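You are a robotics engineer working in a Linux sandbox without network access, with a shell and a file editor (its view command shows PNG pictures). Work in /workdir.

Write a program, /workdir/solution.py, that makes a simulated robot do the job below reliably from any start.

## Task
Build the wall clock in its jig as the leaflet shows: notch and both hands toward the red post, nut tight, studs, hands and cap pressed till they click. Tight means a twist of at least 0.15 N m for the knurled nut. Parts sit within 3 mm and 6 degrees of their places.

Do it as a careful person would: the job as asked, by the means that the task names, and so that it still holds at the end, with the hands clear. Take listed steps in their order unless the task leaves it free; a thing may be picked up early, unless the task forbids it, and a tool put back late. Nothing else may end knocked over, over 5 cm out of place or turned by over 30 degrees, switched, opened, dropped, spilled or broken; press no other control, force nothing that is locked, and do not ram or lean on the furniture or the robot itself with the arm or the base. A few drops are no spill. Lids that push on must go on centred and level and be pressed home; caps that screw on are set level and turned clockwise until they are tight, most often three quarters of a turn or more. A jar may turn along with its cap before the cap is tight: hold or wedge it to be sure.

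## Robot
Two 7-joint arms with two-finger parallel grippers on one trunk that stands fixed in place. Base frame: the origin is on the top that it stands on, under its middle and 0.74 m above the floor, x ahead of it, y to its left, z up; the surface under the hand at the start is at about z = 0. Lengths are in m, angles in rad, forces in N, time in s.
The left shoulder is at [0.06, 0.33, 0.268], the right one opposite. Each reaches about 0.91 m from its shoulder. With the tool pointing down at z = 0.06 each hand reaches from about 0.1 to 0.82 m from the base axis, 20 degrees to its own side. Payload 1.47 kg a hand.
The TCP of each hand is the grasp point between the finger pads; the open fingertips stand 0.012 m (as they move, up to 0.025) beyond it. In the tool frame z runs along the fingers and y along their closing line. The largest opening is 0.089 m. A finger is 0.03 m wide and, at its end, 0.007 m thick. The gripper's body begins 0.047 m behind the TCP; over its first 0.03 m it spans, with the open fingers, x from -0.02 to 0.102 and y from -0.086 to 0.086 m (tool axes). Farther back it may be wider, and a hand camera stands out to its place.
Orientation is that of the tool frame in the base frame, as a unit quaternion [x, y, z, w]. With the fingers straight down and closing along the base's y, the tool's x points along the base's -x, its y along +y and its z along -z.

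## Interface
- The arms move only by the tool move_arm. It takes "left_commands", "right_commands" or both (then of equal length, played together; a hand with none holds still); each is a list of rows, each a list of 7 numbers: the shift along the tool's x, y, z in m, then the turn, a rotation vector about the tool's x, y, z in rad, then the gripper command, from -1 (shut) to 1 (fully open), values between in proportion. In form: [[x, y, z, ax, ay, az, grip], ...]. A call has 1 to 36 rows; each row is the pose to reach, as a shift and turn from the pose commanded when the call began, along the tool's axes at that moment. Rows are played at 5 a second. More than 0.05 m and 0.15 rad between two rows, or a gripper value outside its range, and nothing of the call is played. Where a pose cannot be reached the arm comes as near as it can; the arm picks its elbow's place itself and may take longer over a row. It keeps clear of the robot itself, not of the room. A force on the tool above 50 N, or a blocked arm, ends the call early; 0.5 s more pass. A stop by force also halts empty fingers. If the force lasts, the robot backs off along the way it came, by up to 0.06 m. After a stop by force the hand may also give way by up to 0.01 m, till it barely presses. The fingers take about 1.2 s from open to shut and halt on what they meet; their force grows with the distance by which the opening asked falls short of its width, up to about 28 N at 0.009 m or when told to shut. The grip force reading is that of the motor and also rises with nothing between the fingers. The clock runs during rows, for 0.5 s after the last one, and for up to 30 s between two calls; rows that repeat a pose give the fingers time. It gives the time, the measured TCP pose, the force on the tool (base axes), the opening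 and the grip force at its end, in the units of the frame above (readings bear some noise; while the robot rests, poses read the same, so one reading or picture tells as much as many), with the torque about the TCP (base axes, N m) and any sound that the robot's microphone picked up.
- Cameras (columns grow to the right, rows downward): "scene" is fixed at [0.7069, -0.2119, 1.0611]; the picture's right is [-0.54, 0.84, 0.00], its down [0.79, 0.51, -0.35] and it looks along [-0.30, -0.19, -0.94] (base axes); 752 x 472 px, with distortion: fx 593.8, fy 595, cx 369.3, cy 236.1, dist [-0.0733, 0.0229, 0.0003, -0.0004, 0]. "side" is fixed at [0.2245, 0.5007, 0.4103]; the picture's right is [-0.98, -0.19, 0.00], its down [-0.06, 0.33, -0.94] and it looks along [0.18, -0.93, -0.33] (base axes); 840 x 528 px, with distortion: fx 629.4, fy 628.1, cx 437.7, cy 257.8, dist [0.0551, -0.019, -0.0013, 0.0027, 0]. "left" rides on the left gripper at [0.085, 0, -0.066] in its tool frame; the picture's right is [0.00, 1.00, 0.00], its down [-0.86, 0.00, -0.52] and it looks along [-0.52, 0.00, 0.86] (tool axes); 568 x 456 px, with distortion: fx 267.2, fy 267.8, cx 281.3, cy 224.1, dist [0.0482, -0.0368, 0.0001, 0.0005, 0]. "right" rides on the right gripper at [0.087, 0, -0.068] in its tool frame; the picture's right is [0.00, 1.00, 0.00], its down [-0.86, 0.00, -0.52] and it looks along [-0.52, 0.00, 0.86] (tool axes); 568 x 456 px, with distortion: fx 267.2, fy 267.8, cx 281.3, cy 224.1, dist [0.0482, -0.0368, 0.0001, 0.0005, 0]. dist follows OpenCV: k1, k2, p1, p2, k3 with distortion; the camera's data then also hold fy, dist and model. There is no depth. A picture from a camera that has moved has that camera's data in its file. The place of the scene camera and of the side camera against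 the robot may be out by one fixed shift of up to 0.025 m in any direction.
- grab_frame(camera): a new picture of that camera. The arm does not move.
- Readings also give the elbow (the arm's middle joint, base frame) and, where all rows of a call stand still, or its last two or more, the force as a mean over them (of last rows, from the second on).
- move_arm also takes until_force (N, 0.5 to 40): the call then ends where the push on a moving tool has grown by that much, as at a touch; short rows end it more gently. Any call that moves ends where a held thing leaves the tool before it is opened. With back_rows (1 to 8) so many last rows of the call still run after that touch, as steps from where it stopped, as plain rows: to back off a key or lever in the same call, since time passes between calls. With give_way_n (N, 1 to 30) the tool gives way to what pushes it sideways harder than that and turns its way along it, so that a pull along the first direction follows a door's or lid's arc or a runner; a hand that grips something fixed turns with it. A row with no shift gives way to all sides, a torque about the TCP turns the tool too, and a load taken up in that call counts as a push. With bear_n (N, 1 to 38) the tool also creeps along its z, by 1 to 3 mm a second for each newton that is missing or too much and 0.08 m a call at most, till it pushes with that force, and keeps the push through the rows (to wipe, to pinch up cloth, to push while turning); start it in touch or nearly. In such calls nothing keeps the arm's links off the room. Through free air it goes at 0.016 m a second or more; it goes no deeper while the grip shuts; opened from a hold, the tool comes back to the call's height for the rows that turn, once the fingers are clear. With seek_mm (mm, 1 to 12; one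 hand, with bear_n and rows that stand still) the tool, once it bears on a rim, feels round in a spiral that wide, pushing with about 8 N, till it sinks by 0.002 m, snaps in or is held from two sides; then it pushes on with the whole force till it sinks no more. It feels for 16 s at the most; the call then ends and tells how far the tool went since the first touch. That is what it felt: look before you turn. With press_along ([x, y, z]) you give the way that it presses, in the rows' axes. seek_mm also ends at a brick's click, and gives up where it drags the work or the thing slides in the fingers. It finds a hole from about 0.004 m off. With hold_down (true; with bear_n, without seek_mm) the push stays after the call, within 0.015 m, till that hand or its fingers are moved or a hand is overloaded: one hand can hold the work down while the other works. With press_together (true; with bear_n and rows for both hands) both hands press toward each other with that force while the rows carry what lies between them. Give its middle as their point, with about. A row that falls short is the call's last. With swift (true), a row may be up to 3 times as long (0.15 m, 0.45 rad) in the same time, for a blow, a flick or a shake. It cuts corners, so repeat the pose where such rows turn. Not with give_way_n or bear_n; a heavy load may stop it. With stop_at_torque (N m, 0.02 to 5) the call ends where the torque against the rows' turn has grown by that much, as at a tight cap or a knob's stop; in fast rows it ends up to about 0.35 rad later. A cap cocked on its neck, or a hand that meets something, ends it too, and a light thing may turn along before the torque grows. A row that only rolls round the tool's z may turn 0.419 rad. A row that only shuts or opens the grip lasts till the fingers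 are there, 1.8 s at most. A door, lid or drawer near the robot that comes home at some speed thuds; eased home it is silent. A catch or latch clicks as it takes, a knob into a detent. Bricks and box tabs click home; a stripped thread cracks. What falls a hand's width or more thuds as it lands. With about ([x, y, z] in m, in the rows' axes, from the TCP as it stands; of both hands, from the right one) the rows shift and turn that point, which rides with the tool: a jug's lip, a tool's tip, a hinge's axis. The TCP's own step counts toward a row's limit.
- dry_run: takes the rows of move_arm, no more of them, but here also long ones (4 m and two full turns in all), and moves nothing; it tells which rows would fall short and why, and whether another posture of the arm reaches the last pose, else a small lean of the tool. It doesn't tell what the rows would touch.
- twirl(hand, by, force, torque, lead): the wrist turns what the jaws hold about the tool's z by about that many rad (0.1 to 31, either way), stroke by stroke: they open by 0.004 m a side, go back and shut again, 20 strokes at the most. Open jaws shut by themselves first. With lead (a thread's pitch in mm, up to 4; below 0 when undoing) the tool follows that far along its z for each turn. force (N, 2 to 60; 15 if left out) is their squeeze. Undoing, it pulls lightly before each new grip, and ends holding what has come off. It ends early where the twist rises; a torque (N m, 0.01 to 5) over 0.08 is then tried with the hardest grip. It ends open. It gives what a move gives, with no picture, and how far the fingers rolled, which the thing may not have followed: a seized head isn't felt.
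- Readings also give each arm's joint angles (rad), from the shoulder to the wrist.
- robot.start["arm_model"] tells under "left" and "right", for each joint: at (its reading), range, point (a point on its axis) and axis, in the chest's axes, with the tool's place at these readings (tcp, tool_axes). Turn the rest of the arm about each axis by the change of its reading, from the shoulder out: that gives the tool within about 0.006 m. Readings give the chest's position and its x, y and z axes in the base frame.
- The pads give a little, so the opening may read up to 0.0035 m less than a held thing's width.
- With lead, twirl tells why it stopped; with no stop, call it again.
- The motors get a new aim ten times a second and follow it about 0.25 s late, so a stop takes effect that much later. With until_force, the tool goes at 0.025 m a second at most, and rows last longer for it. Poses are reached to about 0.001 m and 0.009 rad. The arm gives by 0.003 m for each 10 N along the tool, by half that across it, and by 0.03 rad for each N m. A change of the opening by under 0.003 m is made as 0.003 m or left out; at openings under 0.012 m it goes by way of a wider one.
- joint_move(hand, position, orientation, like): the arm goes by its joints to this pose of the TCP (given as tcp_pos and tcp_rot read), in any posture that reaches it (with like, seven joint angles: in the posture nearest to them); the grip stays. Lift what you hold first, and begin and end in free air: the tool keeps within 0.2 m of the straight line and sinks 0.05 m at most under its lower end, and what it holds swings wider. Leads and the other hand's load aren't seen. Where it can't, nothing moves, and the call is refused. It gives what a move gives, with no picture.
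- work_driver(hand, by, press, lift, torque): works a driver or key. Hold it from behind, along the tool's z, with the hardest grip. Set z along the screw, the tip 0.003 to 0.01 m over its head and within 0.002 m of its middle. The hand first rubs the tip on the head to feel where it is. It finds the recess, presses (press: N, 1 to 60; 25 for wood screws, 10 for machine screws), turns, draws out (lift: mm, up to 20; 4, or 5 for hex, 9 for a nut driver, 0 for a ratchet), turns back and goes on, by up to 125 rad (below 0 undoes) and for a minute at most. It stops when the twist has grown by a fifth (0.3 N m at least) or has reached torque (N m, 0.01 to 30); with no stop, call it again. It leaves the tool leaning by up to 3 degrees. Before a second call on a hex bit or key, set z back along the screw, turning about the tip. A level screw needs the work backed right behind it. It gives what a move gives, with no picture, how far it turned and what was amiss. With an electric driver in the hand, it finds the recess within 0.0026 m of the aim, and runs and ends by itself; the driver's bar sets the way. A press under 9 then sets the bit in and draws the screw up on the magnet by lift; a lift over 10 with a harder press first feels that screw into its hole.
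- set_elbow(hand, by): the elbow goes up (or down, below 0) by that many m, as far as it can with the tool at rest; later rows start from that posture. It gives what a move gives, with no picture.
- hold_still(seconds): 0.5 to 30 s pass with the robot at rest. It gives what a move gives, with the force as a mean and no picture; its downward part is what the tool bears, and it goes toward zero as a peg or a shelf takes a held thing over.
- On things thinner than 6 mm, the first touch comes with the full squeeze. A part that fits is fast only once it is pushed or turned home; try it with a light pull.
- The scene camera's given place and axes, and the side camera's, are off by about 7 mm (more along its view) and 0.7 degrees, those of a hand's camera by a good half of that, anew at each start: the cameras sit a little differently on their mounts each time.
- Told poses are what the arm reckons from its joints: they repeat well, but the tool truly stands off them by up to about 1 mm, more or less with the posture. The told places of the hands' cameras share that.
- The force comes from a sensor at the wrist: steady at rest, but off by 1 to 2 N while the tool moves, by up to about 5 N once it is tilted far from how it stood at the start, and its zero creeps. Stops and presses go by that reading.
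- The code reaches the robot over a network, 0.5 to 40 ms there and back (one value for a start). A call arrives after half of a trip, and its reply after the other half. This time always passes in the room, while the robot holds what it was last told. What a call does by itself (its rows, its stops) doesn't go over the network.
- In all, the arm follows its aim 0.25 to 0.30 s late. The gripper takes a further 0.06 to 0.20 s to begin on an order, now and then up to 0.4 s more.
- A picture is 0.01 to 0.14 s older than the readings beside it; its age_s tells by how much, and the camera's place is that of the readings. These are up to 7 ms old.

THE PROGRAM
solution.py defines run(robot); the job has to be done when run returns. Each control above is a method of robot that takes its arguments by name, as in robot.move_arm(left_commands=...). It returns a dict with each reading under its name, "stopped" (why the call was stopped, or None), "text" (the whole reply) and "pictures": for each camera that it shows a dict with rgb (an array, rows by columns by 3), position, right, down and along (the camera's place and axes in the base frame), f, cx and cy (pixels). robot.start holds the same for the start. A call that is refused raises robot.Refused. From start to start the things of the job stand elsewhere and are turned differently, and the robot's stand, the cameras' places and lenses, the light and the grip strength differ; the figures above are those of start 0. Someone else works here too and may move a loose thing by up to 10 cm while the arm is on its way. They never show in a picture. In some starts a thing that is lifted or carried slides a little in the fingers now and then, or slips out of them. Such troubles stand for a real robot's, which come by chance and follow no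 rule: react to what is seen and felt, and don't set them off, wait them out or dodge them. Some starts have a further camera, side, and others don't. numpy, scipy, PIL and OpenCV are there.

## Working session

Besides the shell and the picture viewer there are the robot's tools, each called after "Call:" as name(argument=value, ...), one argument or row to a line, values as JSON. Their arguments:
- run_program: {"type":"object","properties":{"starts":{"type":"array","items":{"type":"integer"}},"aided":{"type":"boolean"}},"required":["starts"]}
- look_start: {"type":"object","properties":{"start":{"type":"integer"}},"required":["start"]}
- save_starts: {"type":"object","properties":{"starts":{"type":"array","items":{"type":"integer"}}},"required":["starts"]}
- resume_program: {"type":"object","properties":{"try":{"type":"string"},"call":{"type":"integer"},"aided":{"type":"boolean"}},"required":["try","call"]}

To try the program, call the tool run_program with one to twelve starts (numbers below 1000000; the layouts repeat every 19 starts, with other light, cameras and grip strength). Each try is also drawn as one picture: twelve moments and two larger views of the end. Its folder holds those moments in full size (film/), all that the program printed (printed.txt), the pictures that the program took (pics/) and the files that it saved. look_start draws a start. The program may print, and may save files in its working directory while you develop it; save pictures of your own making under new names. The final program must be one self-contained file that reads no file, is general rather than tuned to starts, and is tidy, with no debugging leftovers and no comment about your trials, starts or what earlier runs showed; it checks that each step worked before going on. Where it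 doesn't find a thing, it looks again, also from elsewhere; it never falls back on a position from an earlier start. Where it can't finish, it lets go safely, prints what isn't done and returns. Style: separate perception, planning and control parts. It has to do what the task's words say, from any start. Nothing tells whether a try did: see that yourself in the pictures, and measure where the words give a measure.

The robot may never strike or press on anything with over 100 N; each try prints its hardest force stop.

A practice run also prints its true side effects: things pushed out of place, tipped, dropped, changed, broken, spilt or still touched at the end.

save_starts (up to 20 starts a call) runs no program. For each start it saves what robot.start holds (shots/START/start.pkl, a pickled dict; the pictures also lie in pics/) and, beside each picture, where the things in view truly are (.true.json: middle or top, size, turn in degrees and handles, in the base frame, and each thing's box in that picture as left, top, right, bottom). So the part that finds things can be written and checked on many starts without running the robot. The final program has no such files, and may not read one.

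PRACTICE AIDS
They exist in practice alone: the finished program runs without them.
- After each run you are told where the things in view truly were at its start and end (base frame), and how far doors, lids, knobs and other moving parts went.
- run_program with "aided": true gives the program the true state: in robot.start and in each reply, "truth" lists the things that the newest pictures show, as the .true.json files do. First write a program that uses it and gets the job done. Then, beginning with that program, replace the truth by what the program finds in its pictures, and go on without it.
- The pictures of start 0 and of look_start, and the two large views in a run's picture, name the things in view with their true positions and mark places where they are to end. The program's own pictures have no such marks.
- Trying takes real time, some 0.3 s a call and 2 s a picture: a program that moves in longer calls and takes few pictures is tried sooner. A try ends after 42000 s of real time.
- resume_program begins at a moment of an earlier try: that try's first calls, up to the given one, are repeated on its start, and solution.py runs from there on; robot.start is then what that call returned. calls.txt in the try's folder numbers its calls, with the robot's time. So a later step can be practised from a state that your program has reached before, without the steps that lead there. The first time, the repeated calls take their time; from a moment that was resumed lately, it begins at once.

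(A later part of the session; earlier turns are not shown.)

```bash
cd /workdir && cat src/20_perception.py src/22_silhouettes.py
```

```text
# ======================================================================================================================
# Perception
# ======================================================================================================================

class View:
    """A picture and the camera that took it. `mount` corrects the camera's told place; `tool` is the hand it rides on."""

    def __init__(self, picture, mount=np.eye(4), tool=None, opening=FULL_OPENING):
        self.image = np.asarray(picture["rgb"], np.float32)
        self.size = np.array(self.image.shape[1::-1])
        axes = np.array([picture["right"], picture["down"], picture["along"]], float).T
        self.told = make_pose(picture["position"], Rotation.from_matrix(axes).as_matrix())
        self.pose = self.told @ mount
        self.focal = np.array([picture["f"], picture.get("fy", picture["f"])], float)
        self.centre = np.array([picture["cx"], picture["cy"]], float)
        self.distortion = np.array(picture.get("dist", np.zeros(5)), float)
        self.tool, self.opening = tool, opening

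    @property
    def eye(self):
        return self.pose[:3, 3]

    def moved_to(self, tool):
        """The same hand camera with the tool elsewhere, to tell beforehand what it would see."""
        view = copy.copy(self)
        view.tool, view.pose = tool, tool @ inverse(self.tool) @ self.pose
        return view

    def remounted(self, mount):
        view = copy.copy(self)
        view.pose = self.told @ mount
        return view

    def project(self, points, pose=None):
        """Pixels of points in the base frame; those behind or far beside the camera land outside the picture."""
        pose = self.pose if pose is None else pose
        local = (np.asarray(points, float) - pose[:3, 3]) @ pose[:3, :3]
        depth = np.maximum(local[..., 2], np.hypot(local[..., 0], local[..., 1]) / 1.7 + 1e-9)
        x, y = local[..., 0] / depth, local[..., 1] / depth
        k1, k2, p1, p2, k3 = self.distortion
        square = x * x + y * y
        capped = np.minimum(square, 1.9)
        radial = 1 + capped * (k1 + capped * (k2 + capped * k3))
        return np.stack([x * radial + 2 * p1 * x * y + p2 * (square + 2 * x * x),
                         y * radial + 2 * p2 * x * y + p1 * (square + 2 * y * y)], -1) * self.focal + self.centre

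    def rays(self, pixels):
        pixels = np.asarray(pixels, float)
        flat = cv2.undistortPoints(((pixels - self.centre) / self.focal).reshape(-1, 1, 2), np.eye(3), self.distortion)
        return unit(np.c_[flat.reshape(-1, 2), np.ones(len(flat))] @ self.pose[:3, :3].T).reshape(*pixels.shape[:-1], 3)

    def on_level(self, pixels, height):
        rays = self.rays(pixels)
        return self.eye + rays * ((height - self.eye[2]) / np.minimum(rays[..., 2], -1e-6))[..., None]

    def scale(self, point):
        """Pixels per metre at a point."""
        return self.focal[0] / max((point - self.eye) @ self.pose[:3, 2], 0.02)

    @cached_property
    def cues(self):
        return colour_cues(self)

    def on_grid(self, cue, points, cell):
        """A colour cue at the points of a grid, averaged over cells of this size."""
        blur = 0.3 * cell * self.focal[0] / max(self.eye[2] * 1.2, 0.1)
        return sample(cv2.GaussianBlur(self.cues[cue], (0, 0), blur), self.project(points))

    def open_area(self, margin=0.002):
        """1 where the gripper does not stand in the picture, else 0."""
        area = np.ones(self.image.shape[:2], np.float32)
        if self.tool is not None:
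            balls = gripper_balls(self.opening)
            balls = balls[(balls[:, 2] > -0.08) & (balls[:, 0] < 0.03)]
            centres = place(self.tool, balls[:, :3])
            for centre, pixel, radius in zip(centres, self.project(centres), balls[:, 3]):
                cv2.circle(area, tuple(np.round(pixel).astype(int).tolist()),
                           int(1.1 * (radius + margin) * self.scale(centre)), 0, -1)
        return area

    def sees(self, points, solids, margin=0.002, growth=-0.0003):
        """Which points lie in the picture, with neither the gripper nor a solid in front."""
        points = np.asarray(points, float)
        return (sample(self.open_area(margin), self.project(points)) > 0.99) & ~hidden(solids, self.eye, points, growth)


def sample(image, pixels):
    """Interpolated values of an image at pixels of any shape; 0 outside."""
    flat = np.asarray(pixels, np.float32).reshape(-1, 2)
    padded = np.pad(flat, ((0, -len(flat) % 512), (0, 0))).reshape(-1, 512, 2) if len(flat) else np.zeros((1, 1, 2), "f")
    values = cv2.remap(image, padded, None, cv2.INTER_LINEAR, borderMode=cv2.BORDER_CONSTANT)
    return values.reshape(-1, *image.shape[2:])[:len(flat)].reshape(*np.shape(pixels)[:-1], *image.shape[2:])


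# ----------------------------------------------------------------------------------------------------------------------
# Fitting the edges of a known shape to pictures
# ----------------------------------------------------------------------------------------------------------------------

class Outline:
    """The edges of a shape, in the shape's own frame."""

    def __init__(self, spacing):
        self.spacing = spacing
        self.fixed, self.columns = [], []

    def line(self, start, end):
        start, end = np.array(start, float), np.array(end, float)
        count = max(2, int(np.linalg.norm(end - start) / self.spacing))
        shares = (np.arange(count)[:, None] + 0.5) / count
        self.fixed.append((start + shares * (end - start), np.tile(unit(end - start), (count, 1))))
        return self

    def polygon(self, corners, z):
        for start, end in zip(corners, [*corners[1:], corners[0]]):
            self.line((*start, z), (*end, z))
        return self

    def rectangle(self, low, high, z):
        return self.polygon([(low[0], low[1]), (high[0], low[1]), (high[0], high[1]), (low[0], high[1])], z)

    def circle(self, centre, radius, z, start=0.0, end=2 * np.pi):
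        count = max(int(radius * (end - start) / self.spacing), int(2.6 * (end - start)), 2)
        angles = start + (np.arange(count) + 0.5) / count * (end - start)
        cos, sin = np.cos(angles), np.sin(angles)
        self.fixed.append((np.c_[centre[0] + radius * cos, centre[1] + radius * sin, 0 * cos + z], np.c_[-sin, cos, 0 * cos]))
        return self

    def column(self, centre, radius, low, high):
        """The two sides of an upright cylinder, which depend on where it is seen from."""
        self.columns.append((np.array([*centre, 0.0]), radius, low, high))
        return self

    def seen_from(self, eye):
        """Points on the edges and their directions; every edge runs counter-clockwise round what it bounds."""
        parts = list(self.fixed)
        for centre, radius, low, high in self.columns:
            away = (eye - centre)[:2]
            if np.linalg.norm(away) > 2 * radius:
                count = max(3, int(2 * (high - low) / self.spacing))
                heights = low + (np.arange(count)[:, None] + 0.5) / count * (high - low)
                for side in (-1, 1):
                    yaw = np.arctan2(away[1], away[0]) + side * np.arccos(radius / np.linalg.norm(away))
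                    parts.append((centre + radius * heading(yaw) + heights * Z, np.tile(side * Z, (count, 1))))
        self.ids = np.concatenate([np.full(len(p[0]), i) for i, p in enumerate(parts)])  #DBG
        return np.concatenate([part[0] for part in parts]), np.concatenate([part[1] for part in parts])


class Edges:
    """The visible edge points of an outline in one view, and where the picture shows them."""

    def __init__(self, view, outline, pose, solids, image=None, margin=0.002):
        points, directions = outline.seen_from(place(inverse(pose), view.eye))
        seen = view.sees(place(pose, points), solids, margin)
        self.view, self.points, self.directions = view, points[seen], directions[seen]
        self.image = view.image if image is None else image
        self.found = self.normals = self.weights = None
        self.ids = outline.ids[seen]  #DBG

    def contrast(self, pixels, normals):
        """The step in colour across edges with these normals."""
        along = normals[..., ::-1] * (1, -1)
        step = sum(sample(self.image, pixels + 0.75 * normals + slide * along)
                   - sample(self.image, pixels - 0.75 * normals + slide * along) for slide in (-1.0, 0.0, 1.0)) / 3
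        inside = np.all((pixels > 2) & (pixels < self.view.size - 3), -1)
        return (np.maximum(step, 0) if self.image.ndim == 2 else np.linalg.norm(step, axis=-1)) * inside

    def projected(self, pose, camera=None):
        pixels = self.view.project(place(pose, self.points), camera)
        along = self.view.project(place(pose, self.points + 1e-4 * self.directions), camera) - pixels + 1e-9
        return pixels, unit(along[:, ::-1] * (1, -1))

    def best_shift(self, pose, reach):
        """The shift in the picture, of at most `reach` pixels, at which the edges match best, and that match."""
        pixels, normals = self.projected(pose)
        steps = np.arange(-reach, reach + 0.1, 1.0 if reach < 12 else 1.5)
        shifts = np.stack(np.meshgrid(steps, steps), -1).reshape(-1, 1, 2)
        every = slice(None, None, len(pixels) // 200 + 1)
        match = np.minimum(self.contrast(pixels[every] + shifts, normals[every]), 14).mean(1)
        return shifts[np.argmax(match), 0], match.max()

    def search(self, pose, reach, camera=None, shift=0.0):
        """Looks across each edge point, `reach` pixels either way, for the nearest clear edge."""
        pixels, self.normals = self.projected(pose, camera)
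        pixels = pixels + shift
        offsets = np.arange(-reach - 0.5, reach + 0.6, 0.5)
        strength = self.contrast(pixels[:, None] + offsets[:, None] * self.normals[:, None], self.normals[:, None])
        left, middle, right = strength[:, :-2], strength[:, 1:-1], strength[:, 2:]
        merit = np.sqrt(middle) * ((middle >= left) & (middle > right)) * np.exp(-0.5 * (offsets[1:-1] / reach) ** 2)
        rows, best = np.arange(len(pixels)), np.argmax(merit, 1)
        left, middle, right = left[rows, best], middle[rows, best], right[rows, best]
        fine = np.clip((right - left) / np.maximum(2 * middle - left - right, 1e-6) / 2, -0.5, 0.5)
        self.found = pixels + (offsets[1:-1][best] + 0.5 * fine)[:, None] * self.normals
        self.weights = np.clip((middle - 3) / 14, 0, 1) * (merit[rows, best] > 0)

    def errors(self, pose, camera=None):
        return ((self.view.project(place(pose, self.points), camera) - self.found) * self.normals).sum(1)

    def support(self, pose, camera=None, within=0.8):
        """The share of the edge points that the picture bears out."""
        return float(np.mean((np.abs(self.errors(pose, camera)) < within) & (self.weights > 0.2))) if len(self.points) else 0.0


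def refine(edge_sets, model, spreads, reaches=(4, 2.5, 1.5), shifts=None):
    """Finds the parameters for which `model` (parameters, index of the view -> pose, camera pose) fits the edges.

    `spreads` tells how far each parameter is likely to be from 0."""
    spreads = np.array(spreads, float)
    values = np.zeros(len(spreads))
    for stage, reach in enumerate(reaches):
        for index, edges in enumerate(edge_sets):
            pose, camera = model(values * spreads, index)
            edges.search(pose, reach, camera, shifts[index] if shifts and not stage else 0.0)
        weights = np.concatenate([edges.weights for edges in edge_sets])

        def errors(trial):
            return np.concatenate([edges.errors(*model(trial * spreads, index)) for index, edges in enumerate(edge_sets)])

        for iteration in range(5):
            error = errors(values)
            if iteration in (0, 2):
                slope = np.stack([errors(values + 1e-3 * step) - error for step in np.eye(len(values))], 1) / 1e-3
            tolerance = 0.3 * reach if stage or iteration or not shifts else 1e3
            trust = 2.0 * weights / (1 + (error / tolerance) ** 2)
            values -= np.linalg.solve(slope.T @ (slope * trust[:, None]) + np.eye(len(values)), slope.T @ (trust * error) + values)
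    return values * spreads


def fit_outline(views, outline, guess, solids=(), spreads=(0.004, 0.004, 0.001, 0.001, 0.001, 0.05), reach=0, filter=None,
                reaches=(4, 2.5, 1.5), margin=0.002):
    """The pose near the guess at which an outline fits the views, and the share of its edges that was found."""
    edge_sets = [Edges(view, outline, guess, solids, filter and filter(view), margin) for view in views]
    edge_sets = [edges for edges in edge_sets if len(edges.points) >= 8]
    if not edge_sets:
        return guess, 0.0
    shifts = [edges.best_shift(guess, reach)[0] for edges in edge_sets] if reach else None
    change = refine(edge_sets, lambda p, index: (guess @ make_pose(p[:3], p[3:]), None), spreads, reaches, shifts)
    pose = guess @ make_pose(change[:3], change[3:])
    _LOG['edges'] = (edge_sets, pose)  #DBG
    return pose, float(np.average([edges.support(pose) for edges in edge_sets], weights=[len(e.points) for e in edge_sets]))


def jig_outline():
    outline = Outline(0.004).rectangle(PLATE_LOW, PLATE_HIGH, PLATE_HIGH[2])
    for half in (HOUSING_HALF, POCKET_HALF):
        outline.rectangle((-half, -half), (half, half), HOUSING_TOP)
    for post in POSTS:
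        outline.circle(post, POST_RADIUS, POST_TOP).column(post, POST_RADIUS, 0.02, POST_TOP - 0.002)
    return outline.column(RED_POST, RED_POST_RADIUS, 0.015, RED_POST_TOP - 0.002)


def board_outline():
    outline = Outline(0.004).rectangle(np.negative(BOARD_HALF), BOARD_HALF, BOARD_TOP)
    for hole in BOARD_HOLES:
        outline.circle(hole, 0.0028, BOARD_TOP)
    for (x, y), half in RIDGES:
        for side, end in itertools.product((-1, 1), repeat=2):
            outline.line((x + end * 0.011, y + side * half, RIDGE_TOP), (x + end * 0.018, y + side * half, RIDGE_TOP))
    return outline


def disc_outline():
    return Outline(0.004).circle((0, 0), FACE_RADIUS, 0)


def face_outline():
    """The edges of the clock face; its frame lies in its top, with x toward the notch."""
    outline = Outline(0.004).circle((0, 0), FACE_RADIUS, 0, 0.07, 2 * np.pi - 0.07)
    outline.spacing = 0.0015
    for hole in STUD_HOLES:
        outline.circle(hole, 0.0056, 0).circle(hole, 0.0031, 0)
    corners = [(FACE_RADIUS, NOTCH_HALF_WIDTH, 0), (NOTCH_ROOT, NOTCH_HALF_WIDTH, 0),
               (NOTCH_ROOT, -NOTCH_HALF_WIDTH, 0), (FACE_RADIUS, -NOTCH_HALF_WIDTH, 0)]
    for start, end in zip(corners, corners[1:]):
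        outline.line(start, end)
    return outline


def part_outline(part):
    outline = Outline(0.0012)
    if part is not CAP:
        outline.circle((0, 0), part.hole, part.height)
    if part is not HANGER:
        outline.circle((0, 0), part.radius, part.height)
    for (start, end), side in itertools.product(zip(part.blade, part.blade[1:]), (-1, 1)):
        start, end = (np.array([x, side * y, 0.0018]) for x, y in (start, end))
        if part is HANGER:
            if start[1] == end[1]:
                outline.line(start, end)
        elif start[0] > 0:
            outline.line(start + max(0.009 - start[0], 0) * unit(end - start), end)
    if part is HANGER:
        outline.circle((0.042, 0), 0.0033, part.height)
        for x in (part.blade[0][0], part.blade[-1][0]):
            outline.line((x, -0.004, part.height), (x, 0.004, part.height))
    return outline


def locate_shaft(views, guess, stack, solids):
    """The shaft's foot, from the steps that stand out above the parts stacked on it, and the share of edges found."""
    outline, steps, low = Outline(0.0008), [], stack
    for radius, top in SHAFT_STEPS:
        if top > low + 0.002:
            outline.column((0, 0), radius, max(low, top - 0.012) + 0.0007, top - 0.0007).circle((0, 0), radius, top)
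            steps.append(Column(guess[:2, 3], radius, low, top))
            low = top
    return fit_outline(views, outline, guess, [*solids, *steps], (0.0015, 0.0015, 0.0007, 1e-6, 1e-6, 1e-6), 4, reaches=(2.5, 1.5, 1.5))


def best_turn(views, outline, pose, turns, reach, solids=lambda pose: ()):
    """The pose, turned about its z by one of the angles, at which an outline matches best within `reach` pixels."""
    def match(trial):
        edge_sets = [Edges(view, outline, trial, solids(trial), margin=0.008) for view in views]
        return sum(edges.best_shift(trial, reach)[1] for edges in edge_sets if len(edges.points) >= 8)

    return max((pose @ flat_pose(0, 0, turn) for turn in turns), key=match)


def calibrate(views, jig, reaches=(27, 9, 0)):
    """The hand camera's correction and the jig's pose, from views of the jig with the wrist turned in various ways."""
    mount = inverse(views[0].told) @ views[0].pose
    for reach in reaches:
        edge_sets = [Edges(view, jig_outline(), jig, jig_solids(jig), margin=0.008 if reach else 0.003) for view in views]
        edge_sets = [edges for edges in edge_sets if len(edges.points) >= 60]
        if len(edge_sets) < 3:
            return mount, jig, 0.0
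        shifts = [edges.best_shift(jig, reach)[0] for edges in edge_sets] if reach else None

        def model(p, index):
            camera = edge_sets[index].view.told @ mount @ make_pose(p[:3], p[3:6])
            return jig @ flat_pose(*p[6:9]), shifted(camera, p[9 + 3 * index:12 + 3 * index])

        spreads = [0.006] * 3 + [0.008] * 3 + [0.01, 0.01, 0.05] + [0.0002] * 3 * len(edge_sets)
        change = refine(edge_sets, model, spreads, (6, 4, 3) if reach else (3, 2, 1.5), shifts)
        support = np.mean([edges.support(*model(change, index)) for index, edges in enumerate(edge_sets)])
        _LOG['calib'] = (edge_sets, [model(change, i) for i in range(len(edge_sets))], change)  #DBG
        mount, jig = mount @ make_pose(change[:3], change[3:6]), jig @ flat_pose(*change[6:9])
        for view in views:
            view.pose = view.told @ mount
    return mount, jig, support


# ----------------------------------------------------------------------------------------------------------------------
# Fitting the silhouettes of the small loose parts
# ----------------------------------------------------------------------------------------------------------------------

MISMATCH_LIMIT = 0.2


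def yellowness(image):
    """Near 1 on brass, about 0.35 on wood and near 0 on grey, whatever the shade."""
    return 1 - (image[..., 2] + 3) / (image[..., 1] * 0.6 + image[..., 0] * 0.4 + 6)


class Patch:
    """The pixels round a loose part in one view, with the share of each that looks like the part."""

    def __init__(self, view, body, centre, solids):
        self.view = view
        self.scale = scale = view.scale(centre) / (unit(centre - view.eye) @ view.pose[:3, 2]) ** 0.5
        reach = (body.reach + 0.006) * scale
        middle = np.round(view.project(centre))
        steps = np.arange(-int(reach), int(reach) + 1)
        pixels = middle + np.stack(np.meshgrid(steps, steps), -1).reshape(-1, 2)
        pixels = pixels[np.linalg.norm(pixels - middle, axis=1) < reach]
        front = view.eye + view.rays(pixels) * (np.linalg.norm(centre - view.eye) - body.reach)
        self.pixels = pixels[view.sees(front, solids, 0.001, 0.001)]
        self.usable = len(self.pixels) > 0.5 * len(pixels)
        if not self.usable:
            return
        colours = sample(cv2.GaussianBlur(view.image, (0, 0), 0.5), self.pixels)
        distance = np.linalg.norm(self.pixels - middle, axis=1) / scale
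        around, within = distance > body.reach + 0.002, distance < 0.8 * body.reach
        if around.sum() < 20 or within.sum() < 12:
            self.usable = False
            return
        value = yellowness(colours)
        ground = np.percentile(value[around], 70)
        self.contrast = np.percentile(value[within], 75) - ground
        self.share = np.clip((value - ground) / max(self.contrast, 0.1) * 1.3 - 0.15, 0, 1)
        glint = colours[:, 1] > 1.12 * np.percentile(colours[around, 1], 90)
        self.weights = np.where(glint & (self.share < 0.6), 0.05, 1.0)

    def depth_in(self, body, pose):
        """How far each pixel lies inside the body's silhouette; below 0 outside."""
        depth = np.full(len(self.pixels), -np.inf)
        for piece in body.pieces:
            hull = cv2.convexHull(self.view.project(place(pose, body.rings(piece))).astype("f"))[:, 0].astype(float)
            inward = unit((np.roll(hull, -1, 0) - hull)[:, ::-1] * (-1, 1) + 1e-9)
            depth = np.maximum(depth, (self.pixels @ inward.T - (hull * inward).sum(1)).min(1))
        return depth

    def errors(self, body, pose, softness):
        return (0.5 + 0.5 * np.tanh(self.depth_in(body, pose) / softness) - self.share) * self.weights

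    def mismatch(self, body, pose):
        """The pixels in and next to the silhouette that contradict it, as a share of its area."""
        depth = self.depth_in(body, pose)
        wrong = np.maximum(np.abs(self.errors(body, pose, 1.0)) - 0.25, 0) / 0.75
        area = (depth > 0).sum()
        return float(wrong[depth > -5].sum() / area) if area > 0.25 * (body.reach * self.scale) ** 2 else 1.0


def fit_body(patches, body, guess, spreads=(0.004, 0.004, 0.004, 0.4, 0.4), steps=(2.5, 1.5, 1.0, 1.0, 1.0)):
    """The pose near the guess at which a body's silhouette fits the patches, and the mismatch that is left.

    `spreads` tells how far it may shift along the base's axes and tilt about its own."""
    spreads, values = np.array(spreads, float), np.zeros(5)
    nudges = np.array([1e-4, 1e-4, 1e-4, 0.01, 0.01]) / spreads

    def pose_for(trial):
        change = trial * spreads
        return shifted(guess @ turned(np.eye(4), body.middle, (*change[3:], 0)), change[:3])

    for softness in steps:
        def errors(trial):
            return np.concatenate([patch.errors(body, pose_for(trial), softness) for patch in patches]) / 0.6

        error = errors(values)
        slope = np.stack([(errors(values + nudge * axis) - error) / nudge for nudge, axis in zip(nudges, np.eye(5))], 1)
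        values -= 1.3 * np.linalg.solve(slope.T @ slope + 1.3 * np.eye(5), slope.T @ error + values)
    pose = pose_for(values)
    return pose, float(np.mean([patch.mismatch(body, pose) for patch in patches]))


def axis_pose(body, middle, axis):
    """The pose that puts a body's middle at a point and its z along an axis."""
    axis = unit(axis)
    across = unit(np.cross(Z, axis)) if abs(axis[2]) < 0.9999 else Y
    return make_pose(middle, np.array([np.cross(across, axis), across, axis]).T) @ make_pose(-body.middle)


def rest_poses(body, centre, level):
    """The ways in which a body can rest on a level, each with the freedom that is left to it."""
    turns = np.arange(12) * np.pi / 6
    standing, lying = (0.004, 0.004, 0.0007, 0.01, 0.01), (0.004, 0.004, 0.0007, 0.4, 0.01)
    if body is STUD_BODY:
        ways = [(-Z, standing)] + [(heading(turn) - 0.035 * Z, lying) for turn in turns]
    else:
        ways = [(Z, standing)]
    for axis, freedom in ways:
        pose = axis_pose(body, centre, axis)
        yield shifted(pose, (level - body.underside(pose)) * Z), freedom


def locate_cap(views, centre, level, solids):
    """The cap's side lies in shade, so it is found by its bright top."""
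    outline = Outline(0.0012).circle((0, 0), CAP.radius - 0.00045, CAP.height - 0.0005)
    guess = flat_pose(*centre[:2], 0, level)
    spreads = (0.004, 0.004, 0.0007, 1e-6, 1e-6, 1e-6)
    pose, support = fit_outline(views, outline, guess, solids, spreads, 9, lambda view: 2 * view.image[..., 2], (3, 2, 1.5))
    return pose, 0.4 * (1 - support)


def locate_body(views, body, centre, level, solids):
    """The pose of a loose part near a point on a level, and the mismatch that is left."""
    if body is CAP_BODY:
        return locate_cap(views, centre, level, solids)
    pose, _ = next(rest_poses(body, centre, level))
    for attempt in range(3):
        patches = [Patch(view, body, place(pose, body.middle), solids) for view in views]
        patches = [patch for patch in patches if patch.usable]
        if not patches:
            return pose, 1.0
        if attempt < 2:
            pose, _ = fit_body(patches, body, pose, (0.004, 0.004, 0.003 if len(patches) > 1 else 1e-4, 0.01, 0.01), (4, 3, 2))
    _LOG['patches'] = patches  #DBG
    centre = place(pose, body.middle)

    def best(guesses):
        rough = sorted(((*fit_body(patches, body, *guess, (3.0, 2.0)), guess[1]) for guess in guesses), key=lambda fit: fit[1])
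        return min((fit_body(patches, body, pose, freedom) for pose, _, freedom in rough[:3]), key=lambda fit: fit[1])

    pose, mismatch = best(rest_poses(body, centre, level))
    if (mismatch > 0.06 or body is NUT_BODY) and len(patches) > 1:
        slants = (1.2,) if body is NUT_BODY else (-0.5, 0.5)
        leaning = [axis_pose(body, centre, heading(turn) + slant * Z) for turn in np.arange(8) * np.pi / 4 for slant in slants]
        askew = best((shifted(pose, (level - body.underside(pose)) * Z), (0.004, 0.004, 0.004, 0.4, 0.4)) for pose in leaning)
        _LOG['askew'] = askew  #DBG
        if askew[1] < 0.6 * mismatch - 0.005:
            return askew
    return pose, mismatch


def relocate_item(views, item, solids):
    """The pose of a loose part in new views if it still lies about where it did, and the mismatch; None if unseen."""
    patches = [patch for patch in (Patch(view, item.body, item.centre, solids) for view in views) if patch.usable]
    if not patches:
        return None
    if item.body is CAP_BODY:
        return locate_cap([patch.view for patch in patches], item.centre, item.pose[2, 3], solids)
    lying = item.body is STUD_BODY and abs(item.axis[2]) < 0.9
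    return fit_body(patches, item.body, item.pose, (0.001, 0.001, 0.0005, 0.1 if lying else 0.01, 0.01))
```

```bash
cd /workdir && cat src/24_search.py src/30_planning.py; tail -30 runs/023_start0/log.txt | cut -c1-330
```

```text
# ----------------------------------------------------------------------------------------------------------------------
# Searching the bench by colour
# ----------------------------------------------------------------------------------------------------------------------

def colour_cues(view):
    """Maps from 0 to 1 that tell how a pixel differs from the wood of the bench, whatever the light's colour."""
    tone = np.log(cv2.GaussianBlur(view.image, (0, 0), 0.6) + 4)
    area = view.open_area(0.004) * (view.image.min(-1) < 250)
    rows, columns = np.mgrid[4:len(tone):6, 4:tone.shape[1]:6].reshape(2, -1)
    ground = view.on_level(np.c_[columns, rows], 0.0)
    colours = tone[rows, columns][(area[rows, columns] > 0) & (np.linalg.norm(ground - (0.35, 0, 0), axis=1) < 0.8)]
    colours = colours if len(colours) > 50 else tone[rows, columns]
    colours = colours[colours[:, 1] >= np.percentile(colours[:, 1], 35)]
    warmth = colours[:, 0] - colours[:, 2]
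    steps = np.arange(0, 1.5, 0.01)
    votes = np.exp(-0.5 * ((warmth - steps[:, None]) / 0.035) ** 2).sum(1)
    commonest = steps[np.argmax(votes * np.exp(3 * np.minimum(steps - np.median(warmth), 0.15)))]
    nearest = np.argsort(np.abs(warmth - commonest))[:len(warmth) // 5 + 1]
    red, green, blue = np.moveaxis(tone - np.median(colours[nearest], 0), -1, 0)
    cues = {"grey": (blue - red - 0.05) / 0.22, "wood": np.minimum(1 - (blue - red - 0.05) / 0.22, 2 + green / 0.7),
            "dark": -(green + 0.2) / 0.8, "pale": np.minimum((blue - red - 0.03) / 0.1, 1.5 + green / 0.6),
            "red": (red - green - 0.15) / 0.4, "teal": (green - red - 0.2) / 0.4}
    return {name: (np.clip(cue, 0, 1) * area).astype(np.float32) for name, cue in {**cues, "seen": 1}.items()}


def ring(radius, z, count=16):
    return [(*(radius * heading(angle))[:2], z) for angle in np.arange(count) * 2 * np.pi / count]


def lattice(xs, ys, z):
    return [(x, y, z) for x in xs for y in ys]


def on_slot(part, xs):
    return [(*place(flat_pose(*part.slot), (x, 0, 0))[:2], RIDGE_TOP + 0.002) for x in xs]


# What shows where on a thing: cue, points in the thing's frame, and how far off the cue may be.
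JIG_MARKS = [("grey", lattice((-0.06, -0.02, 0.02, 0.06, 0.1), (-0.06, 0.06), 0.01) + lattice((-0.06, 0.1), (-0.025, 0.025), 0.01), 0),
             ("wood", lattice((-0.05, 0.02, 0.09), (-0.09, 0.09), 0.01) + lattice((-0.09, 0.135), (-0.05, 0.05), 0.01), 0),
             ("grey", lattice((-0.03, 0, 0.03), (-0.03, 0, 0.03), 0.06), 0),
             ("red", [(*RED_POST, z) for z in (0.03, 0.05, 0.07)], 0.006)]
FACE_MARKS = [("grey", ring(0.09, 0.046), 0), ("dark", ring(0.09, 0.046), 0), ("wood", ring(0.115, 0.046), 0),
              ("red", ring(0.058, 0.046), 0.008), ("pale", ring(0.04, 0.046), 0.008)]
BOARD_MARKS = [("teal", on_slot(HOUR, (0, 0.015, 0.035)), 0.004), ("red", on_slot(MINUTE, (0, 0.02, 0.04, 0.055)), 0.004),
               ("grey", on_slot(HANGER, (0.012, 0.022, 0.032)), 0.004), ("dark", on_slot(RUBBER, (-0.007, 0.007)), 0.004),
               ("wood", lattice((-0.04, 0.02), (-0.09, -0.03, 0.03, 0.09), BOARD_TOP), 0)]
LEAFLET_MARKS = [("pale", lattice((0.012 * LEAFLET_SLOPE,), np.linspace(-0.2, 0.2, 9), 0.012), 0.004),
                 *[("pale", lattice((z * LEAFLET_SLOPE,), np.linspace(-0.2, 0.2, 7), z), 0.008) for z in (0.08, 0.16)],
                 ("wood", lattice((-0.015,), np.linspace(-0.2, 0.2, 9), 0.0), 0),
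                 ("wood", lattice((0.02 * LEAFLET_SLOPE,), (-0.23, 0.23), 0.02), 0)]


def search(views, marks, low, high, yaws, frame=np.eye(4), cell=0.005, count=3):
    """The flat poses, within a rectangle of the frame, at which a thing's marks show best: (score, pose), best first."""
    pad = int(max(np.hypot(x, y) for _, points, _ in marks for x, y, _ in points) / cell) + 2
    xs, ys = (np.arange(start - pad * cell, end + pad * cell, cell) for start, end in zip(low, high))
    grid = place(frame, np.stack(np.meshgrid(xs, ys, [0.0], indexing="ij"), -1)[:, :, 0])
    layers = {}
    for name, points, slack in marks:
        for z in {point[2] for point in points}:
            cue, seen = (sum(view.on_grid(key, grid + z * Z, cell) for view in views) for key in (name, "seen"))
            size = 2 * round(slack / cell) + 1
            layers[name, z, slack] = cv2.dilate(cue / np.maximum(seen, 1), np.ones((size, size), np.uint8))
    best = np.zeros((2, len(xs) - 2 * pad, len(ys) - 2 * pad))
    for yaw in yaws:
        score = 1.0
        for name, points, slack in marks:
            steps = np.round(place(flat_pose(0, 0, yaw), points)[:, :2] / cell).astype(int) + pad
            score = score * (0.1 + sum(layers[name, point[2], slack][i:i + best.shape[1], j:j + best.shape[2]]
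                                       for point, (i, j) in zip(points, steps)) / len(points))
        better = score > best[0]
        best[0][better], best[1][better] = score[better], yaw
    found = []
    for _ in range(count):
        i, j = np.unravel_index(np.argmax(best[0]), best[0].shape)
        found.append((best[0, i, j] / 1.1 ** len(marks), frame @ flat_pose(xs[i + pad], ys[j + pad], best[1, i, j])))
        best[0, max(i - 8, 0):i + 9, max(j - 8, 0):j + 9] = 0
    return found


def best_fit(views, outline, guesses, spreads, solids=()):
    """The guess that, once fitted, is borne out best, and the share of its edges that was found."""
    fits = [fit_outline(views, outline, guess, solids, spreads, reach=12, reaches=(6, 4, 2.5)) for guess in guesses]
    pose = max(fits, key=lambda fit: fit[1])[0]
    return fit_outline(views, outline, pose, solids, spreads)


def find_leaflet(views, jig, solids):
    guesses = search(views, LEAFLET_MARKS, (0.1, -0.3), (0.4, 0.3), np.radians(np.arange(-30, 31, 2)), jig, count=4)
    foot = Outline(0.006).line((0, -LEAFLET_HALF_WIDTH, 0.003), (0, LEAFLET_HALF_WIDTH, 0.003))
    pose, support = best_fit(views, foot, [pose for _, pose in guesses], (0.02, 1e-6, 1e-6, 1e-6, 1e-6, 0.1), solids)

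    def edge_step(trial):
        """How much paler it is just inside the side edges than just outside."""
        points = place(trial, lattice((0,), (-1, 1), 0))[:, None] - trial[:3, 3]
        rise = place(trial, [(z * LEAFLET_SLOPE, 0, z) for z in np.arange(0.01, 0.08, 0.005)])
        inside, outside = (rise + points * (LEAFLET_HALF_WIDTH + offset) for offset in (-0.003, 0.005))
        return sum(np.sum((sample(view.cues["pale"], view.project(inside)) - sample(view.cues["pale"], view.project(outside)))
                          * (sample(view.cues["seen"], view.project(outside)) > 0.9)) for view in views)

    return max((pose @ flat_pose(0, y) for y in np.arange(-0.15, 0.15, 0.003)), key=edge_step), support


def find_board(views, jig, low, high, solids):
    guesses = search(views, BOARD_MARKS, low, high, np.radians(np.arange(0, 360, 3)), jig, count=2)
    return best_fit(views, board_outline(), [pose for _, pose in guesses], (0.01, 0.01, 1e-6, 1e-6, 1e-6, 0.1), solids)


def find_face(views, jig, low, high, solids):
    guesses = [shifted(pose, (STAND_TOP + FACE_THICKNESS) * Z) for _, pose in search(views, FACE_MARKS, low, high, [0.0], jig)]
    disc, _ = best_fit(views, disc_outline(), guesses, (0.01, 0.01, 0.001, 1e-6, 1e-6, 1e-6), solids)
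    return fit_face(views, turn_to_notch(views, disc, solids), solids)


def turn_to_notch(views, face, solids):
    """The pose of a face turned so that its x points to the notch."""
    turns = np.radians(np.arange(0, 360, 0.5))
    rim = np.stack([np.cos(turns), np.sin(turns), 0 * turns], 1)
    marks = np.zeros((2, len(turns)))
    for view in views:
        spots = [place(face, radius * rim) for radius in (0.0975, 0.08 - 0.0044, 0.08 + 0.0044, 0.08)]
        seen = np.all(view.sees(spots, solids), 0)
        edge, inner, outer, hole = np.log(sample(view.image, view.project(spots))[..., 0] + 20)
        notch = ndimage.uniform_filter1d(edge, 7, mode="wrap")
        notch -= np.maximum(np.roll(notch, 12), np.roll(notch, -12))
        ringed = ndimage.uniform_filter1d(np.minimum(inner, outer) - hole, 5, mode="wrap")
        marks += seen * np.roll(seen, 12) * np.roll(seen, -12) * np.maximum([notch, ringed], 0)
    score = marks[0] + sum(np.roll(marks[1], quarter * len(turns) // 4) for quarter in range(4))
    return face @ flat_pose(0, 0, turns[np.argmax(score)])


def fit_face(views, guess, solids, spreads=(0.003, 0.003, 0.001, 0.003, 0.003, 0.03), reach=0):
    return fit_outline(views, face_outline(), guess, solids, spreads, reach)


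def brass_cue(colours, seen, cell):
    """How much yellower a small spot is than its surroundings."""
    cue = cv2.GaussianBlur(yellowness(colours), (0, 0), 0.7)
    window = np.ones((round(0.034 / cell) | 1,) * 2, np.uint8)
    ground = cv2.dilate(np.where(seen, cv2.erode(np.where(seen, cue, 9), window), -9), window)
    return cv2.GaussianBlur(np.minimum(cue - np.maximum(ground, 0.3), 0.45) * seen, (0, 0), 0.003 / cell)


def cap_cue(colours, seen, cell):
    """How much whiter a disc of the cap's size is than anything round it."""
    cue = np.log(colours[..., 2] + 10)
    radius = np.hypot(*np.mgrid[-6:7, -6:7]) * cell
    inside = cv2.erode(cue, (radius < 0.0035).astype(np.uint8))
    around = cv2.dilate(np.where(seen, cv2.blur(cue, (3, 3)), 0), (np.abs(radius - 0.011) < 0.0012).astype(np.uint8))
    return cv2.dilate(np.clip(inside - around, -0.05, 0.3), np.ones((2, 2), np.uint8))


def find_spots(views, grid, cue, solids):
    """The points of a square grid at which a cue stands out in the views that see them: (strength, point), best first."""
    cell = np.linalg.norm((grid[1, 0] - grid[0, 0])[:2])
    coarse = grid[1::3, 1::3]
    total, count = np.zeros((2, *grid.shape[:2]))
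    for view in views:
        seen = view.sees(coarse, solids, 0.004, 0.002) & (np.linalg.norm(coarse - view.eye, axis=-1) < 0.5)
        seen = cv2.resize(seen.astype("f"), grid.shape[1::-1]) > 0.99
        weight = seen / np.linalg.norm(grid - view.eye, axis=-1) ** 2
        total += weight * cue(sample(view.image, view.project(grid)), seen, cell)
        count += weight
    strength = total / (count + 2)
    peaks = (strength == ndimage.maximum_filter(strength, round(0.02 / cell) | 1)) & (strength > 0.06)
    return sorted(((strength[i, j], grid[i, j]) for i, j in zip(*np.nonzero(peaks))), key=lambda spot: -spot[0])


def find_items(views, grid, solids, wanted, known):
    """Those of the wanted bodies that the views show on the surface of the grid, apart from the known items."""
    wanted, found = list(wanted), []
    for cue, height, bodies in ((brass_cue, 0.006, (STUD_BODY, NUT_BODY)), (cap_cue, CAP.height, (CAP_BODY,))):
        if not any(body in wanted for body in bodies):
            continue
        for _, spot in find_spots(views, grid + height * Z, cue, solids)[:18]:
            if distance_to([item.ball for item in known + found], spot) < 0.004:
                continue
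            nearest = sorted((view for view in views if view.sees(spot[None], solids, 0.006, 0.002)[0]),
                             key=lambda view: np.linalg.norm(view.eye - spot))[:3]
            fits = [(*locate_body(nearest, body, spot, spot[2] - height, solids), body) for body in bodies]
            pose, mismatch, body = min(fits, key=lambda fit: fit[1])
            item = Item(body, pose)
            if mismatch < MISMATCH_LIMIT and body in wanted and distance_to([item.ball for item in known + found], item.centre) > 0:
                log('found', body.name, mm(item.centre), item.axis, mismatch)  #DBG
                found.append(item)
                wanted.remove(body)
                if not any(body in wanted for body in bodies):
                    break
    return found


# ======================================================================================================================
# Planning
# ======================================================================================================================

class Kinematics:
    """Forward and inverse kinematics of one arm, for many postures at a time."""

    def __init__(self, start, side):
        model = start["arm_model"][side]
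        chest = make_pose(start["chest position"], np.array(start["chest axes"], float).T)
        self.reference = np.array(model["at"], float)
        self.limits = np.array(model["range"], float)
        self.points = place(chest, model["point"])
        self.axes = unit(np.array(model["axis"], float) @ chest[:3, :3].T)
        self.shoulder = self.points[0]
        self.tool = chest @ make_pose(model["tcp"], Rotation.from_matrix(np.array(model["tool_axes"]).T).as_matrix())
        self.cross = np.cross(self.axes[:, None], -np.eye(3))
        elbow, wrist = self.points[3], self.points[5]
        forearm = self.axes[4] * ((elbow - wrist) @ self.axes[4])
        self.link_balls = [(2, self.shoulder + share * (self.points[2] - self.shoulder), 0.075) for share in (0.4, 0.7)]
        self.link_balls += [(3, elbow, 0.105), (3, wrist + 0.85 * forearm, 0.075)]
        self.link_balls += [(4, wrist + share * forearm, 0.06) for share in (0.6, 0.4, 0.2)]
        self.link_balls += [(5, wrist + share * self.axes[5], 0.048) for share in (-0.04, 0.0, 0.04)]

    def links(self, postures):
        """How each link has moved away from the reference posture: (n, 7, 4, 4)."""
        angles = (np.atleast_2d(postures) - self.reference)[..., None, None]
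        steps = np.tile(np.eye(4), (len(angles), 7, 1, 1))
        steps[..., :3, :3] += np.sin(angles) * self.cross + (1 - np.cos(angles)) * (self.cross @ self.cross)
        steps[..., :3, 3] = self.points - np.einsum("njab,jb->nja", steps[..., :3, :3], self.points)
        for joint in range(1, 7):
            steps[:, joint] = steps[:, joint - 1] @ steps[:, joint]
        return steps

    def forward(self, postures):
        return self.links(postures)[:, 6] @ self.tool

    def balls(self, postures, tool_balls):
        """Centres (n, m, 3) and radii (m) of the spheres that fill the arm's links and then the tool."""
        links = self.links(postures)
        tools = links[:, 6] @ self.tool
        on_links = np.stack([links[:, j, :3, :3] @ point + links[:, j, :3, 3] for j, point, _ in self.link_balls], 1)
        on_tool = np.einsum("nab,mb->nma", tools[:, :3, :3], tool_balls[:, :3]) + tools[:, None, :3, 3]
        return np.concatenate([on_links, on_tool], 1), np.r_[[r for _, _, r in self.link_balls], tool_balls[:, 3]]

    def jacobian(self, links, tips):
        """How the joints move and turn the tool's tip; turns count as the way of a point 0.25 m out."""
        axes = np.einsum("njab,jb->nja", links[..., :3, :3], self.axes)
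        points = np.einsum("njab,jb->nja", links[..., :3, :3], self.points) + links[..., :3, 3]
        return np.concatenate([np.cross(axes, tips[:, None] - points), 0.25 * axes], 2).transpose(0, 2, 1)

    def compliance(self, posture):
        """The matrix that tells how far the fingertips give under a force."""
        jacobian = self.jacobian(self.links(posture), place(self.forward(posture)[0], [0.025 * Z]))[0, :3]
        return 1.35e-3 * jacobian @ jacobian.T + 2.2e-4 * np.eye(3)

    def solve(self, targets, seeds, steps=45, settle=0.12):
        """Postures for the target poses, from one seed each, and whether they reach them."""
        postures = np.array(seeds, float)
        low, high = self.limits.T
        for step in range(steps):
            links = self.links(postures)
            tools = links[:, 6] @ self.tool
            error = np.c_[targets[:, :3, 3] - tools[:, :3, 3],
                          0.25 * turn_of(targets[:, :3, :3] @ tools[:, :3, :3].transpose(0, 2, 1))]
            jacobian = self.jacobian(links, tools[:, :3, 3])
            wish = np.maximum(low + 0.45 - postures, 0) - np.maximum(postures - high + 0.45, 0)
            wish[:, 2] -= settle * (postures[:, 2] - seeds[:, 2])
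            wish *= step < steps - 8
            rest = error - np.einsum("nij,nj->ni", jacobian, wish)
            weights = np.linalg.solve(jacobian @ jacobian.transpose(0, 2, 1) + 2e-4 * np.eye(6), rest[..., None])
            change = wish + (jacobian.transpose(0, 2, 1) @ weights)[..., 0]
            change /= np.maximum(1, np.abs(change).max(1, keepdims=True) / 0.4)
            postures = np.clip(postures + change, low + 0.08, high - 0.08)
        return postures, np.linalg.norm(error, axis=1) < 5e-4

    def seeds(self, target):
        """Elbow-up postures that face the target, with the wrist set in various ways."""
        wrist = place(target, (0, 0, -0.25)) - self.shoulder
        facing = np.arctan2(wrist[1], wrist[0]) * np.sign(self.axes[0, 2])
        wrists = [(0.0, 1.2)] if target[2, 2] < -0.8 else [(0.0, 1.2), (0.0, -0.6), (1.5, 1.2), (-1.5, 1.2)]
        shapes = [(0.0, 0.1, swivel, 2.0, roll, pitch) for swivel in (0.0, -0.7, 0.7) for roll, pitch in wrists]
        if np.hypot(*wrist[:2]) < 0.3:  # close in, the hand hangs under the forearm
            shapes += [(-side * 1.2 * swivel, -0.4, side * swivel, 2.7, -side * (3.1 - swivel), -0.7)
                       for side in (-1, 1) for swivel in (0.4, 0.8)]
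        return np.array([(facing + shape[0], *shape[1:], spin) for shape in shapes for spin in (-2.0, 0.0, 2.0)])


class Planner:
    """Finds postures and joint paths that keep the arm, the gripper and its load clear of the room."""

    LINK_MARGIN = 0.012

    def __init__(self, kinematics):
        self.kinematics = kinematics
        self.own_base = [Column(kinematics.shoulder, 0.068, 0, 0.17), Ball(kinematics.shoulder, 0.105)]

    def clearance(self, postures, tool_balls, solids):
        """The least gap between the arm and the solids in each posture; the links count as a little thicker."""
        centres, radii = self.kinematics.balls(postures, tool_balls)
        gaps = distance_to(solids, centres)
        gaps[:, 5:] = np.minimum(gaps[:, 5:], distance_to(self.own_base, centres[:, 5:]))
        gaps[:, :len(self.kinematics.link_balls)] -= self.LINK_MARGIN
        return (gaps - radii).min(1)

    def strain(self, postures):
        """How awkward postures are: elbow swung out, joints near their limits, arm stretched."""
        low, high = self.kinematics.limits.T
        room = np.minimum(postures - low, high - postures)
        return (0.6 * postures[:, 2] ** 2 + 12 * (np.maximum(0.45 - room, 0) ** 2).sum(1)
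                + 6 * np.maximum(0.75 - postures[:, 3], 0) ** 2)

    def postures(self, chains, tool_balls, solids, near, margin=0.0):
        """For each chain of poses that the arm is to pass in one sweep: (cost, postures), or (inf, None)."""
        chains = np.array(chains)
        seeds = [self.kinematics.seeds(chain[0]) for chain in chains]
        owner = np.repeat(np.arange(len(chains)), [len(group) for group in seeds])
        postures, cost, found = np.concatenate(seeds), np.zeros(len(owner)), []
        for stage in range(chains.shape[1]):
            before = postures
            postures, good = self.kinematics.solve(chains[owner, stage], before, steps=20 if stage else 45)
            if stage:
                good &= np.abs(postures - before).max(1) < 1.0
            if good.any():
                good[good] = self.clearance(postures[good], tool_balls, solids) > margin
            found = [earlier[good] for earlier in found + [postures]]
            owner, postures = owner[good], postures[good]
            cost = np.maximum(cost[good], self.strain(postures))
            if not len(owner):
                return [(np.inf, None)] * len(chains)
        cost += 0.03 * np.abs(found[0] - near).sum(1)
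        best = [(np.inf, None)] * len(chains)
        for index in np.argsort(-cost):
            best[owner[index]] = (cost[index], [stage[index] for stage in found])
        return best

    def path(self, start, goal, tool_balls, solids, margin=0.012):
        """Postures between which straight joint moves lead from start to goal, or None."""
        at_start, at_goal = self.clearance(np.array([start, goal]), tool_balls, solids) - 0.001

        def free(first, last):
            line = np.linspace(first, last, int(np.abs(last - first).max() / 0.035) + 2)
            needed = np.minimum(margin, np.minimum(at_start + 0.02 * np.abs(line - start).max(1),
                                                   at_goal + 0.02 * np.abs(line - goal).max(1)))
            return bool(np.all(self.clearance(line, tool_balls, solids) > needed))

        if free(start, goal):
            return [start, goal]
        for rise in (0.04, 0.1, 0.18, 0.28):
            ends = np.array([start, goal])
            above, reached = self.kinematics.solve(make_pose(rise * Z) @ self.kinematics.forward(ends), ends)
            route = [start, *above[reached], goal]
            if all(free(*leg) for leg in zip(route, route[1:])):
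                return self.shorten(route, free)
        return self.explore(start, goal, free)

    def explore(self, start, goal, free):
        """Grows a random tree from either end until the two meet."""
        random = np.random.default_rng(0)
        low, high = self.kinematics.limits.T
        low = np.maximum(low + 0.1, np.minimum(start, goal) - 0.9)
        high = np.minimum(high - 0.1, np.maximum(start, goal) + 0.9)
        trees = [[[start]], [[goal]]]
        for attempt in range(700):
            mine, other = trees[attempt % 2], trees[1 - attempt % 2]
            aim = random.uniform(low, high)
            branch = min(mine, key=lambda route: np.linalg.norm(route[-1] - aim))
            node = branch[-1] + (aim - branch[-1]) * min(1, random.uniform(0.2, 1.0) / np.linalg.norm(aim - branch[-1]))
            if not free(branch[-1], node):
                continue
            mine.append(branch + [node])
            partner = min(other, key=lambda route: np.linalg.norm(route[-1] - node))
            if free(node, partner[-1]):
                route = mine[-1] + partner[::-1]
                return self.shorten(route[::-1] if attempt % 2 else route, free)
        return None

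    @staticmethod
    def shorten(route, free):
        short, index = [route[0]], 0
        while index < len(route) - 1:
            index = next(ahead for ahead in range(len(route) - 1, index, -1)
                         if ahead == index + 1 or free(route[index], route[ahead]))
            short.append(route[index])
        return short


[716 1094 1197]     joint_move  p [ 176.2 -244.3   46.5]  F [-0.3  0.1  0.1] w 21.3 
[717 1095 1198]     hold_still {'seconds': 0.5} p [ 176.1 -244.4   46.4]  F [-0.3  0.4  0.2] w 21.3 
[719 1097 1200]     move_arm {'until_force': 6} p [ 186.3 -280.5   49.2] OFF [-17.87   0.17 -10.28] 0.002 F [-0.4  0.3  0.2] w 21.3 right hand out of reach, approached as far as the arm can: row 2 (row 2: the arm would meet the robot's body; short by 0.021 m and 0.0 rad)
[719 1097 1200] TROUBLE the cap the hand met something on its way to a part
[719 1097 1200] Traceback (most recent call last):
  File "solution.py", line 2613, in run
    for shortfall in job.build(): print('Not done:', shortfall); log('NOT DONE', shortfall)  #DBG
                     ~~~~~~~~~^^
  File "solution.py", line 2559, in build
    step()
    ~~~~^^
  File "solution.py", line 2463, in mount_cap
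    self.fetch(CAP_BODY)
    ~~~~~~~~~~^^^^^^^^^^
  File "solution.py", line 2331, in fetch
    self.lay_aside(item)
    ~~~~~~~~~~~~~~^^^^^^
  File "solution.py", line 2305, in lay_aside
    if not any(self.take_item(item, shifting_grasps(item, bench.level_under(item), gap, solids), 0.0) for gap in (0.008, 0.004, 0.002)):
           ~~~^^^^^^^^^^^^^^^^^^^^^^^^^^^^^^^^^^^^^^^^^^^^^^^^^^^^^^^^^^^^^^^^^^^^^^^^^^^^^^^^^^^^^^^^^^^^^^^^^^^^^^^^^^^^^^^^^^^^^^^^^
  File "solution.py", line 2305, in <genexpr>
    if not any(self.take_item(item, shifting_grasps(item, bench.level_under(item), gap, solids), 0.0) for gap in (0.008, 0.004, 0.002)):
               ~~~~~~~~~~~~~~^^^^^^^^^^^^^^^^^^^^^^^^^^^^^^^^^^^^^^^^^^^^^^^^^^^^^^^^^^^^^^^^^^^^^^^^
  File "solution.py", line 2288, in take_item
    approached = rig.approach(grasps, item, margin) if grasps else None
                 ~~~~~~~~~~~~^^^^^^^^^^^^^^^^^^^^^^
  File "solution.py", line 1824, in approach
    raise Trouble("the hand met something on its way to a part")
<run_path>.Trouble: the hand met something on its way to a part
```

```bash
cd /workdir && ls runs/023_start0 | tail -32 | tr '\n' ' '; ls runs/023_start0/film runs/023_start4/film | tr '\n' ' '; cat dev/pk.py; sed -n '/STEP 14/,$p' runs/023_start0/log.txt | cut -c1-250 | head -24
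```

```text
0655_aside.pkl 0658_hover.pkl 0666_held.pkl 0677_shaft.pkl 0680_shaft.pkl 0683_held.pkl 0692_seated.pkl 0704_seated.pkl 0709_inspect.pkl 0713_inspect.pkl 0718_aside.pkl calls.txt film film.png log.txt pics printed.txt solution.py state_01.pk state_02.pk state_03.pk state_04.pk state_05.pk state_06.pk state_07.pk state_08.pk state_09.pk state_10.pk state_11.pk state_12.pk state_13.pk state_14.pk runs/023_start0/film: 00_0s.png 01_40s.png 02_78s.png 03_115s.png 04_167s.png 05_226s.png 06_311s.png 07_485s.png 08_710s.png 09_831s.png 10_974s.png 11_1097s.png  runs/023_start4/film: 00_0s.png 01_21s.png 02_34s.png 03_52s.png 04_64s.png 05_92s.png 06_106s.png 07_125s.png 08_141s.png 09_166s.png 10_187s.png 11_212s.png import sys, pickle, cv2, numpy as np
# pk.py out cols scale [crop=x0,y0,x1,y1] files.pkl
a=sys.argv[1:]; out,cols,sc=a[0],int(a[1]),float(a[2]); a=a[3:]; crop=None
if a[0].startswith('crop='): crop=[int(x) for x in a[0][5:].split(',')]; a=a[1:]
ims=[]
for f in a:
    im=pickle.load(open(f,'rb'))['pic']['rgb'][:,:,::-1].copy() if f.endswith('pkl') else cv2.imread(f)
    if crop: im=im[crop[1]:crop[3],crop[0]:crop[2]]
    im=(255*(im/255.)**0.75).astype(np.uint8)
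    im=cv2.resize(im,None,fx=sc,fy=sc,interpolation=cv2.INTER_CUBIC if sc>1 else cv2.INTER_AREA)
    cv2.putText(im,f.split('/')[-1][:-4],(2,12),0,0.45,(0,255,0),1); ims.append(im)
h=max(i.shape[0] for i in ims); w=max(i.shape[1] for i in ims)
ims=[cv2.copyMakeBorder(i,0,h-i.shape[0],0,w-i.shape[1],cv2.BORDER_CONSTANT) for i in ims]
while len(ims)%cols: ims.append(np.zeros_like(ims[0]))
cv2.imwrite('/workdir/view/'+out+'.png',np.vstack([np.hstack(ims[i:i+cols]) for i in range(0,len(ims),cols)]))
[704 1077 1184] STEP 14 the cap
[705 1079 1186]     joint_move  p [ 536.6 -271.3  191. ]  F [0.3 0.5 0.4] w 6.1 
[706 1081 1187]     joint_move  p [ 457.1 -255.7  143.5]  F [0.4 0.  0.3] w 6.1 
[707 1083 1188]     joint_move  p [ 196.8 -273.5   74.8]  F [-0.2  0.3  0.5] w 6.1 
[708 1084 1188]     hold_still {'seconds': 0.5} p [ 196.9 -273.6   74.9]  F [-0.1  0.   0.3] w 6.1 
[710 1085 1190]     joint_move  p [ 390.4 -209.4  137.6]  F [0.  0.8 0. ] w 6.1 
[711 1087 1191]     joint_move  p [ 234.7 -343.1   75. ]  F [-0.2  0.3  0.1] w 6.1 
[712 1088 1192]     hold_still {'seconds': 0.5} p [ 234.6 -343.2   74.9]  F [-0.2  0.5  0.1] w 6.1 
[713 1088 1192] inspect cap 2 [-0.85  0.64  0.85] [-0. -0.  1.] 0.038709677419354854
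[713 1088 1192]     TRUTH white cap minus expected: tool [ 0.1 -0.6  0.1] jig [ 0.6  0.  -0.1] yaw -139 tilt 0 0 [0.0, 0.011]
[714 1091 1195]     move_arm  p [ 234.7 -343.2   74.9]  F [-0.2  0.2  0.1] w 21.3 
[715 1092 1196]     joint_move  p [ 363.  -401.2  181.3]  F [-0.4  0.2  0.6] w 21.3 
[716 1094 1197]     joint_move  p [ 176.2 -244.3   46.5]  F [-0.3  0.1  0.1] w 21.3 
[717 1095 1198]     hold_still {'seconds': 0.5} p [ 176.1 -244.4   46.4]  F [-0.3  0.4  0.2] w 21.3 
[719 1097 1200]     move_arm {'until_force': 6} p [ 186.3 -280.5   49.2] OFF [-17.87   0.17 -10.28] 0.002 F [-0.4  0.3  0.2] w 21.3 right hand out of reach, approached as far as the arm can: row 2 (row 2: the arm would meet the robot's body; short by
[719 1097 1200] TROUBLE the cap the hand met something on its way to a part
[719 1097 1200] Traceback (most recent call last):
  File "solution.py", line 2613, in run
    for shortfall in job.build(): print('Not done:', shortfall); log('NOT DONE', shortfall)  #DBG
                     ~~~~~~~~~^^
  File "solution.py", line 2559, in build
    step()
    ~~~~^^
  File "solution.py", line 2463, in mount_cap
```

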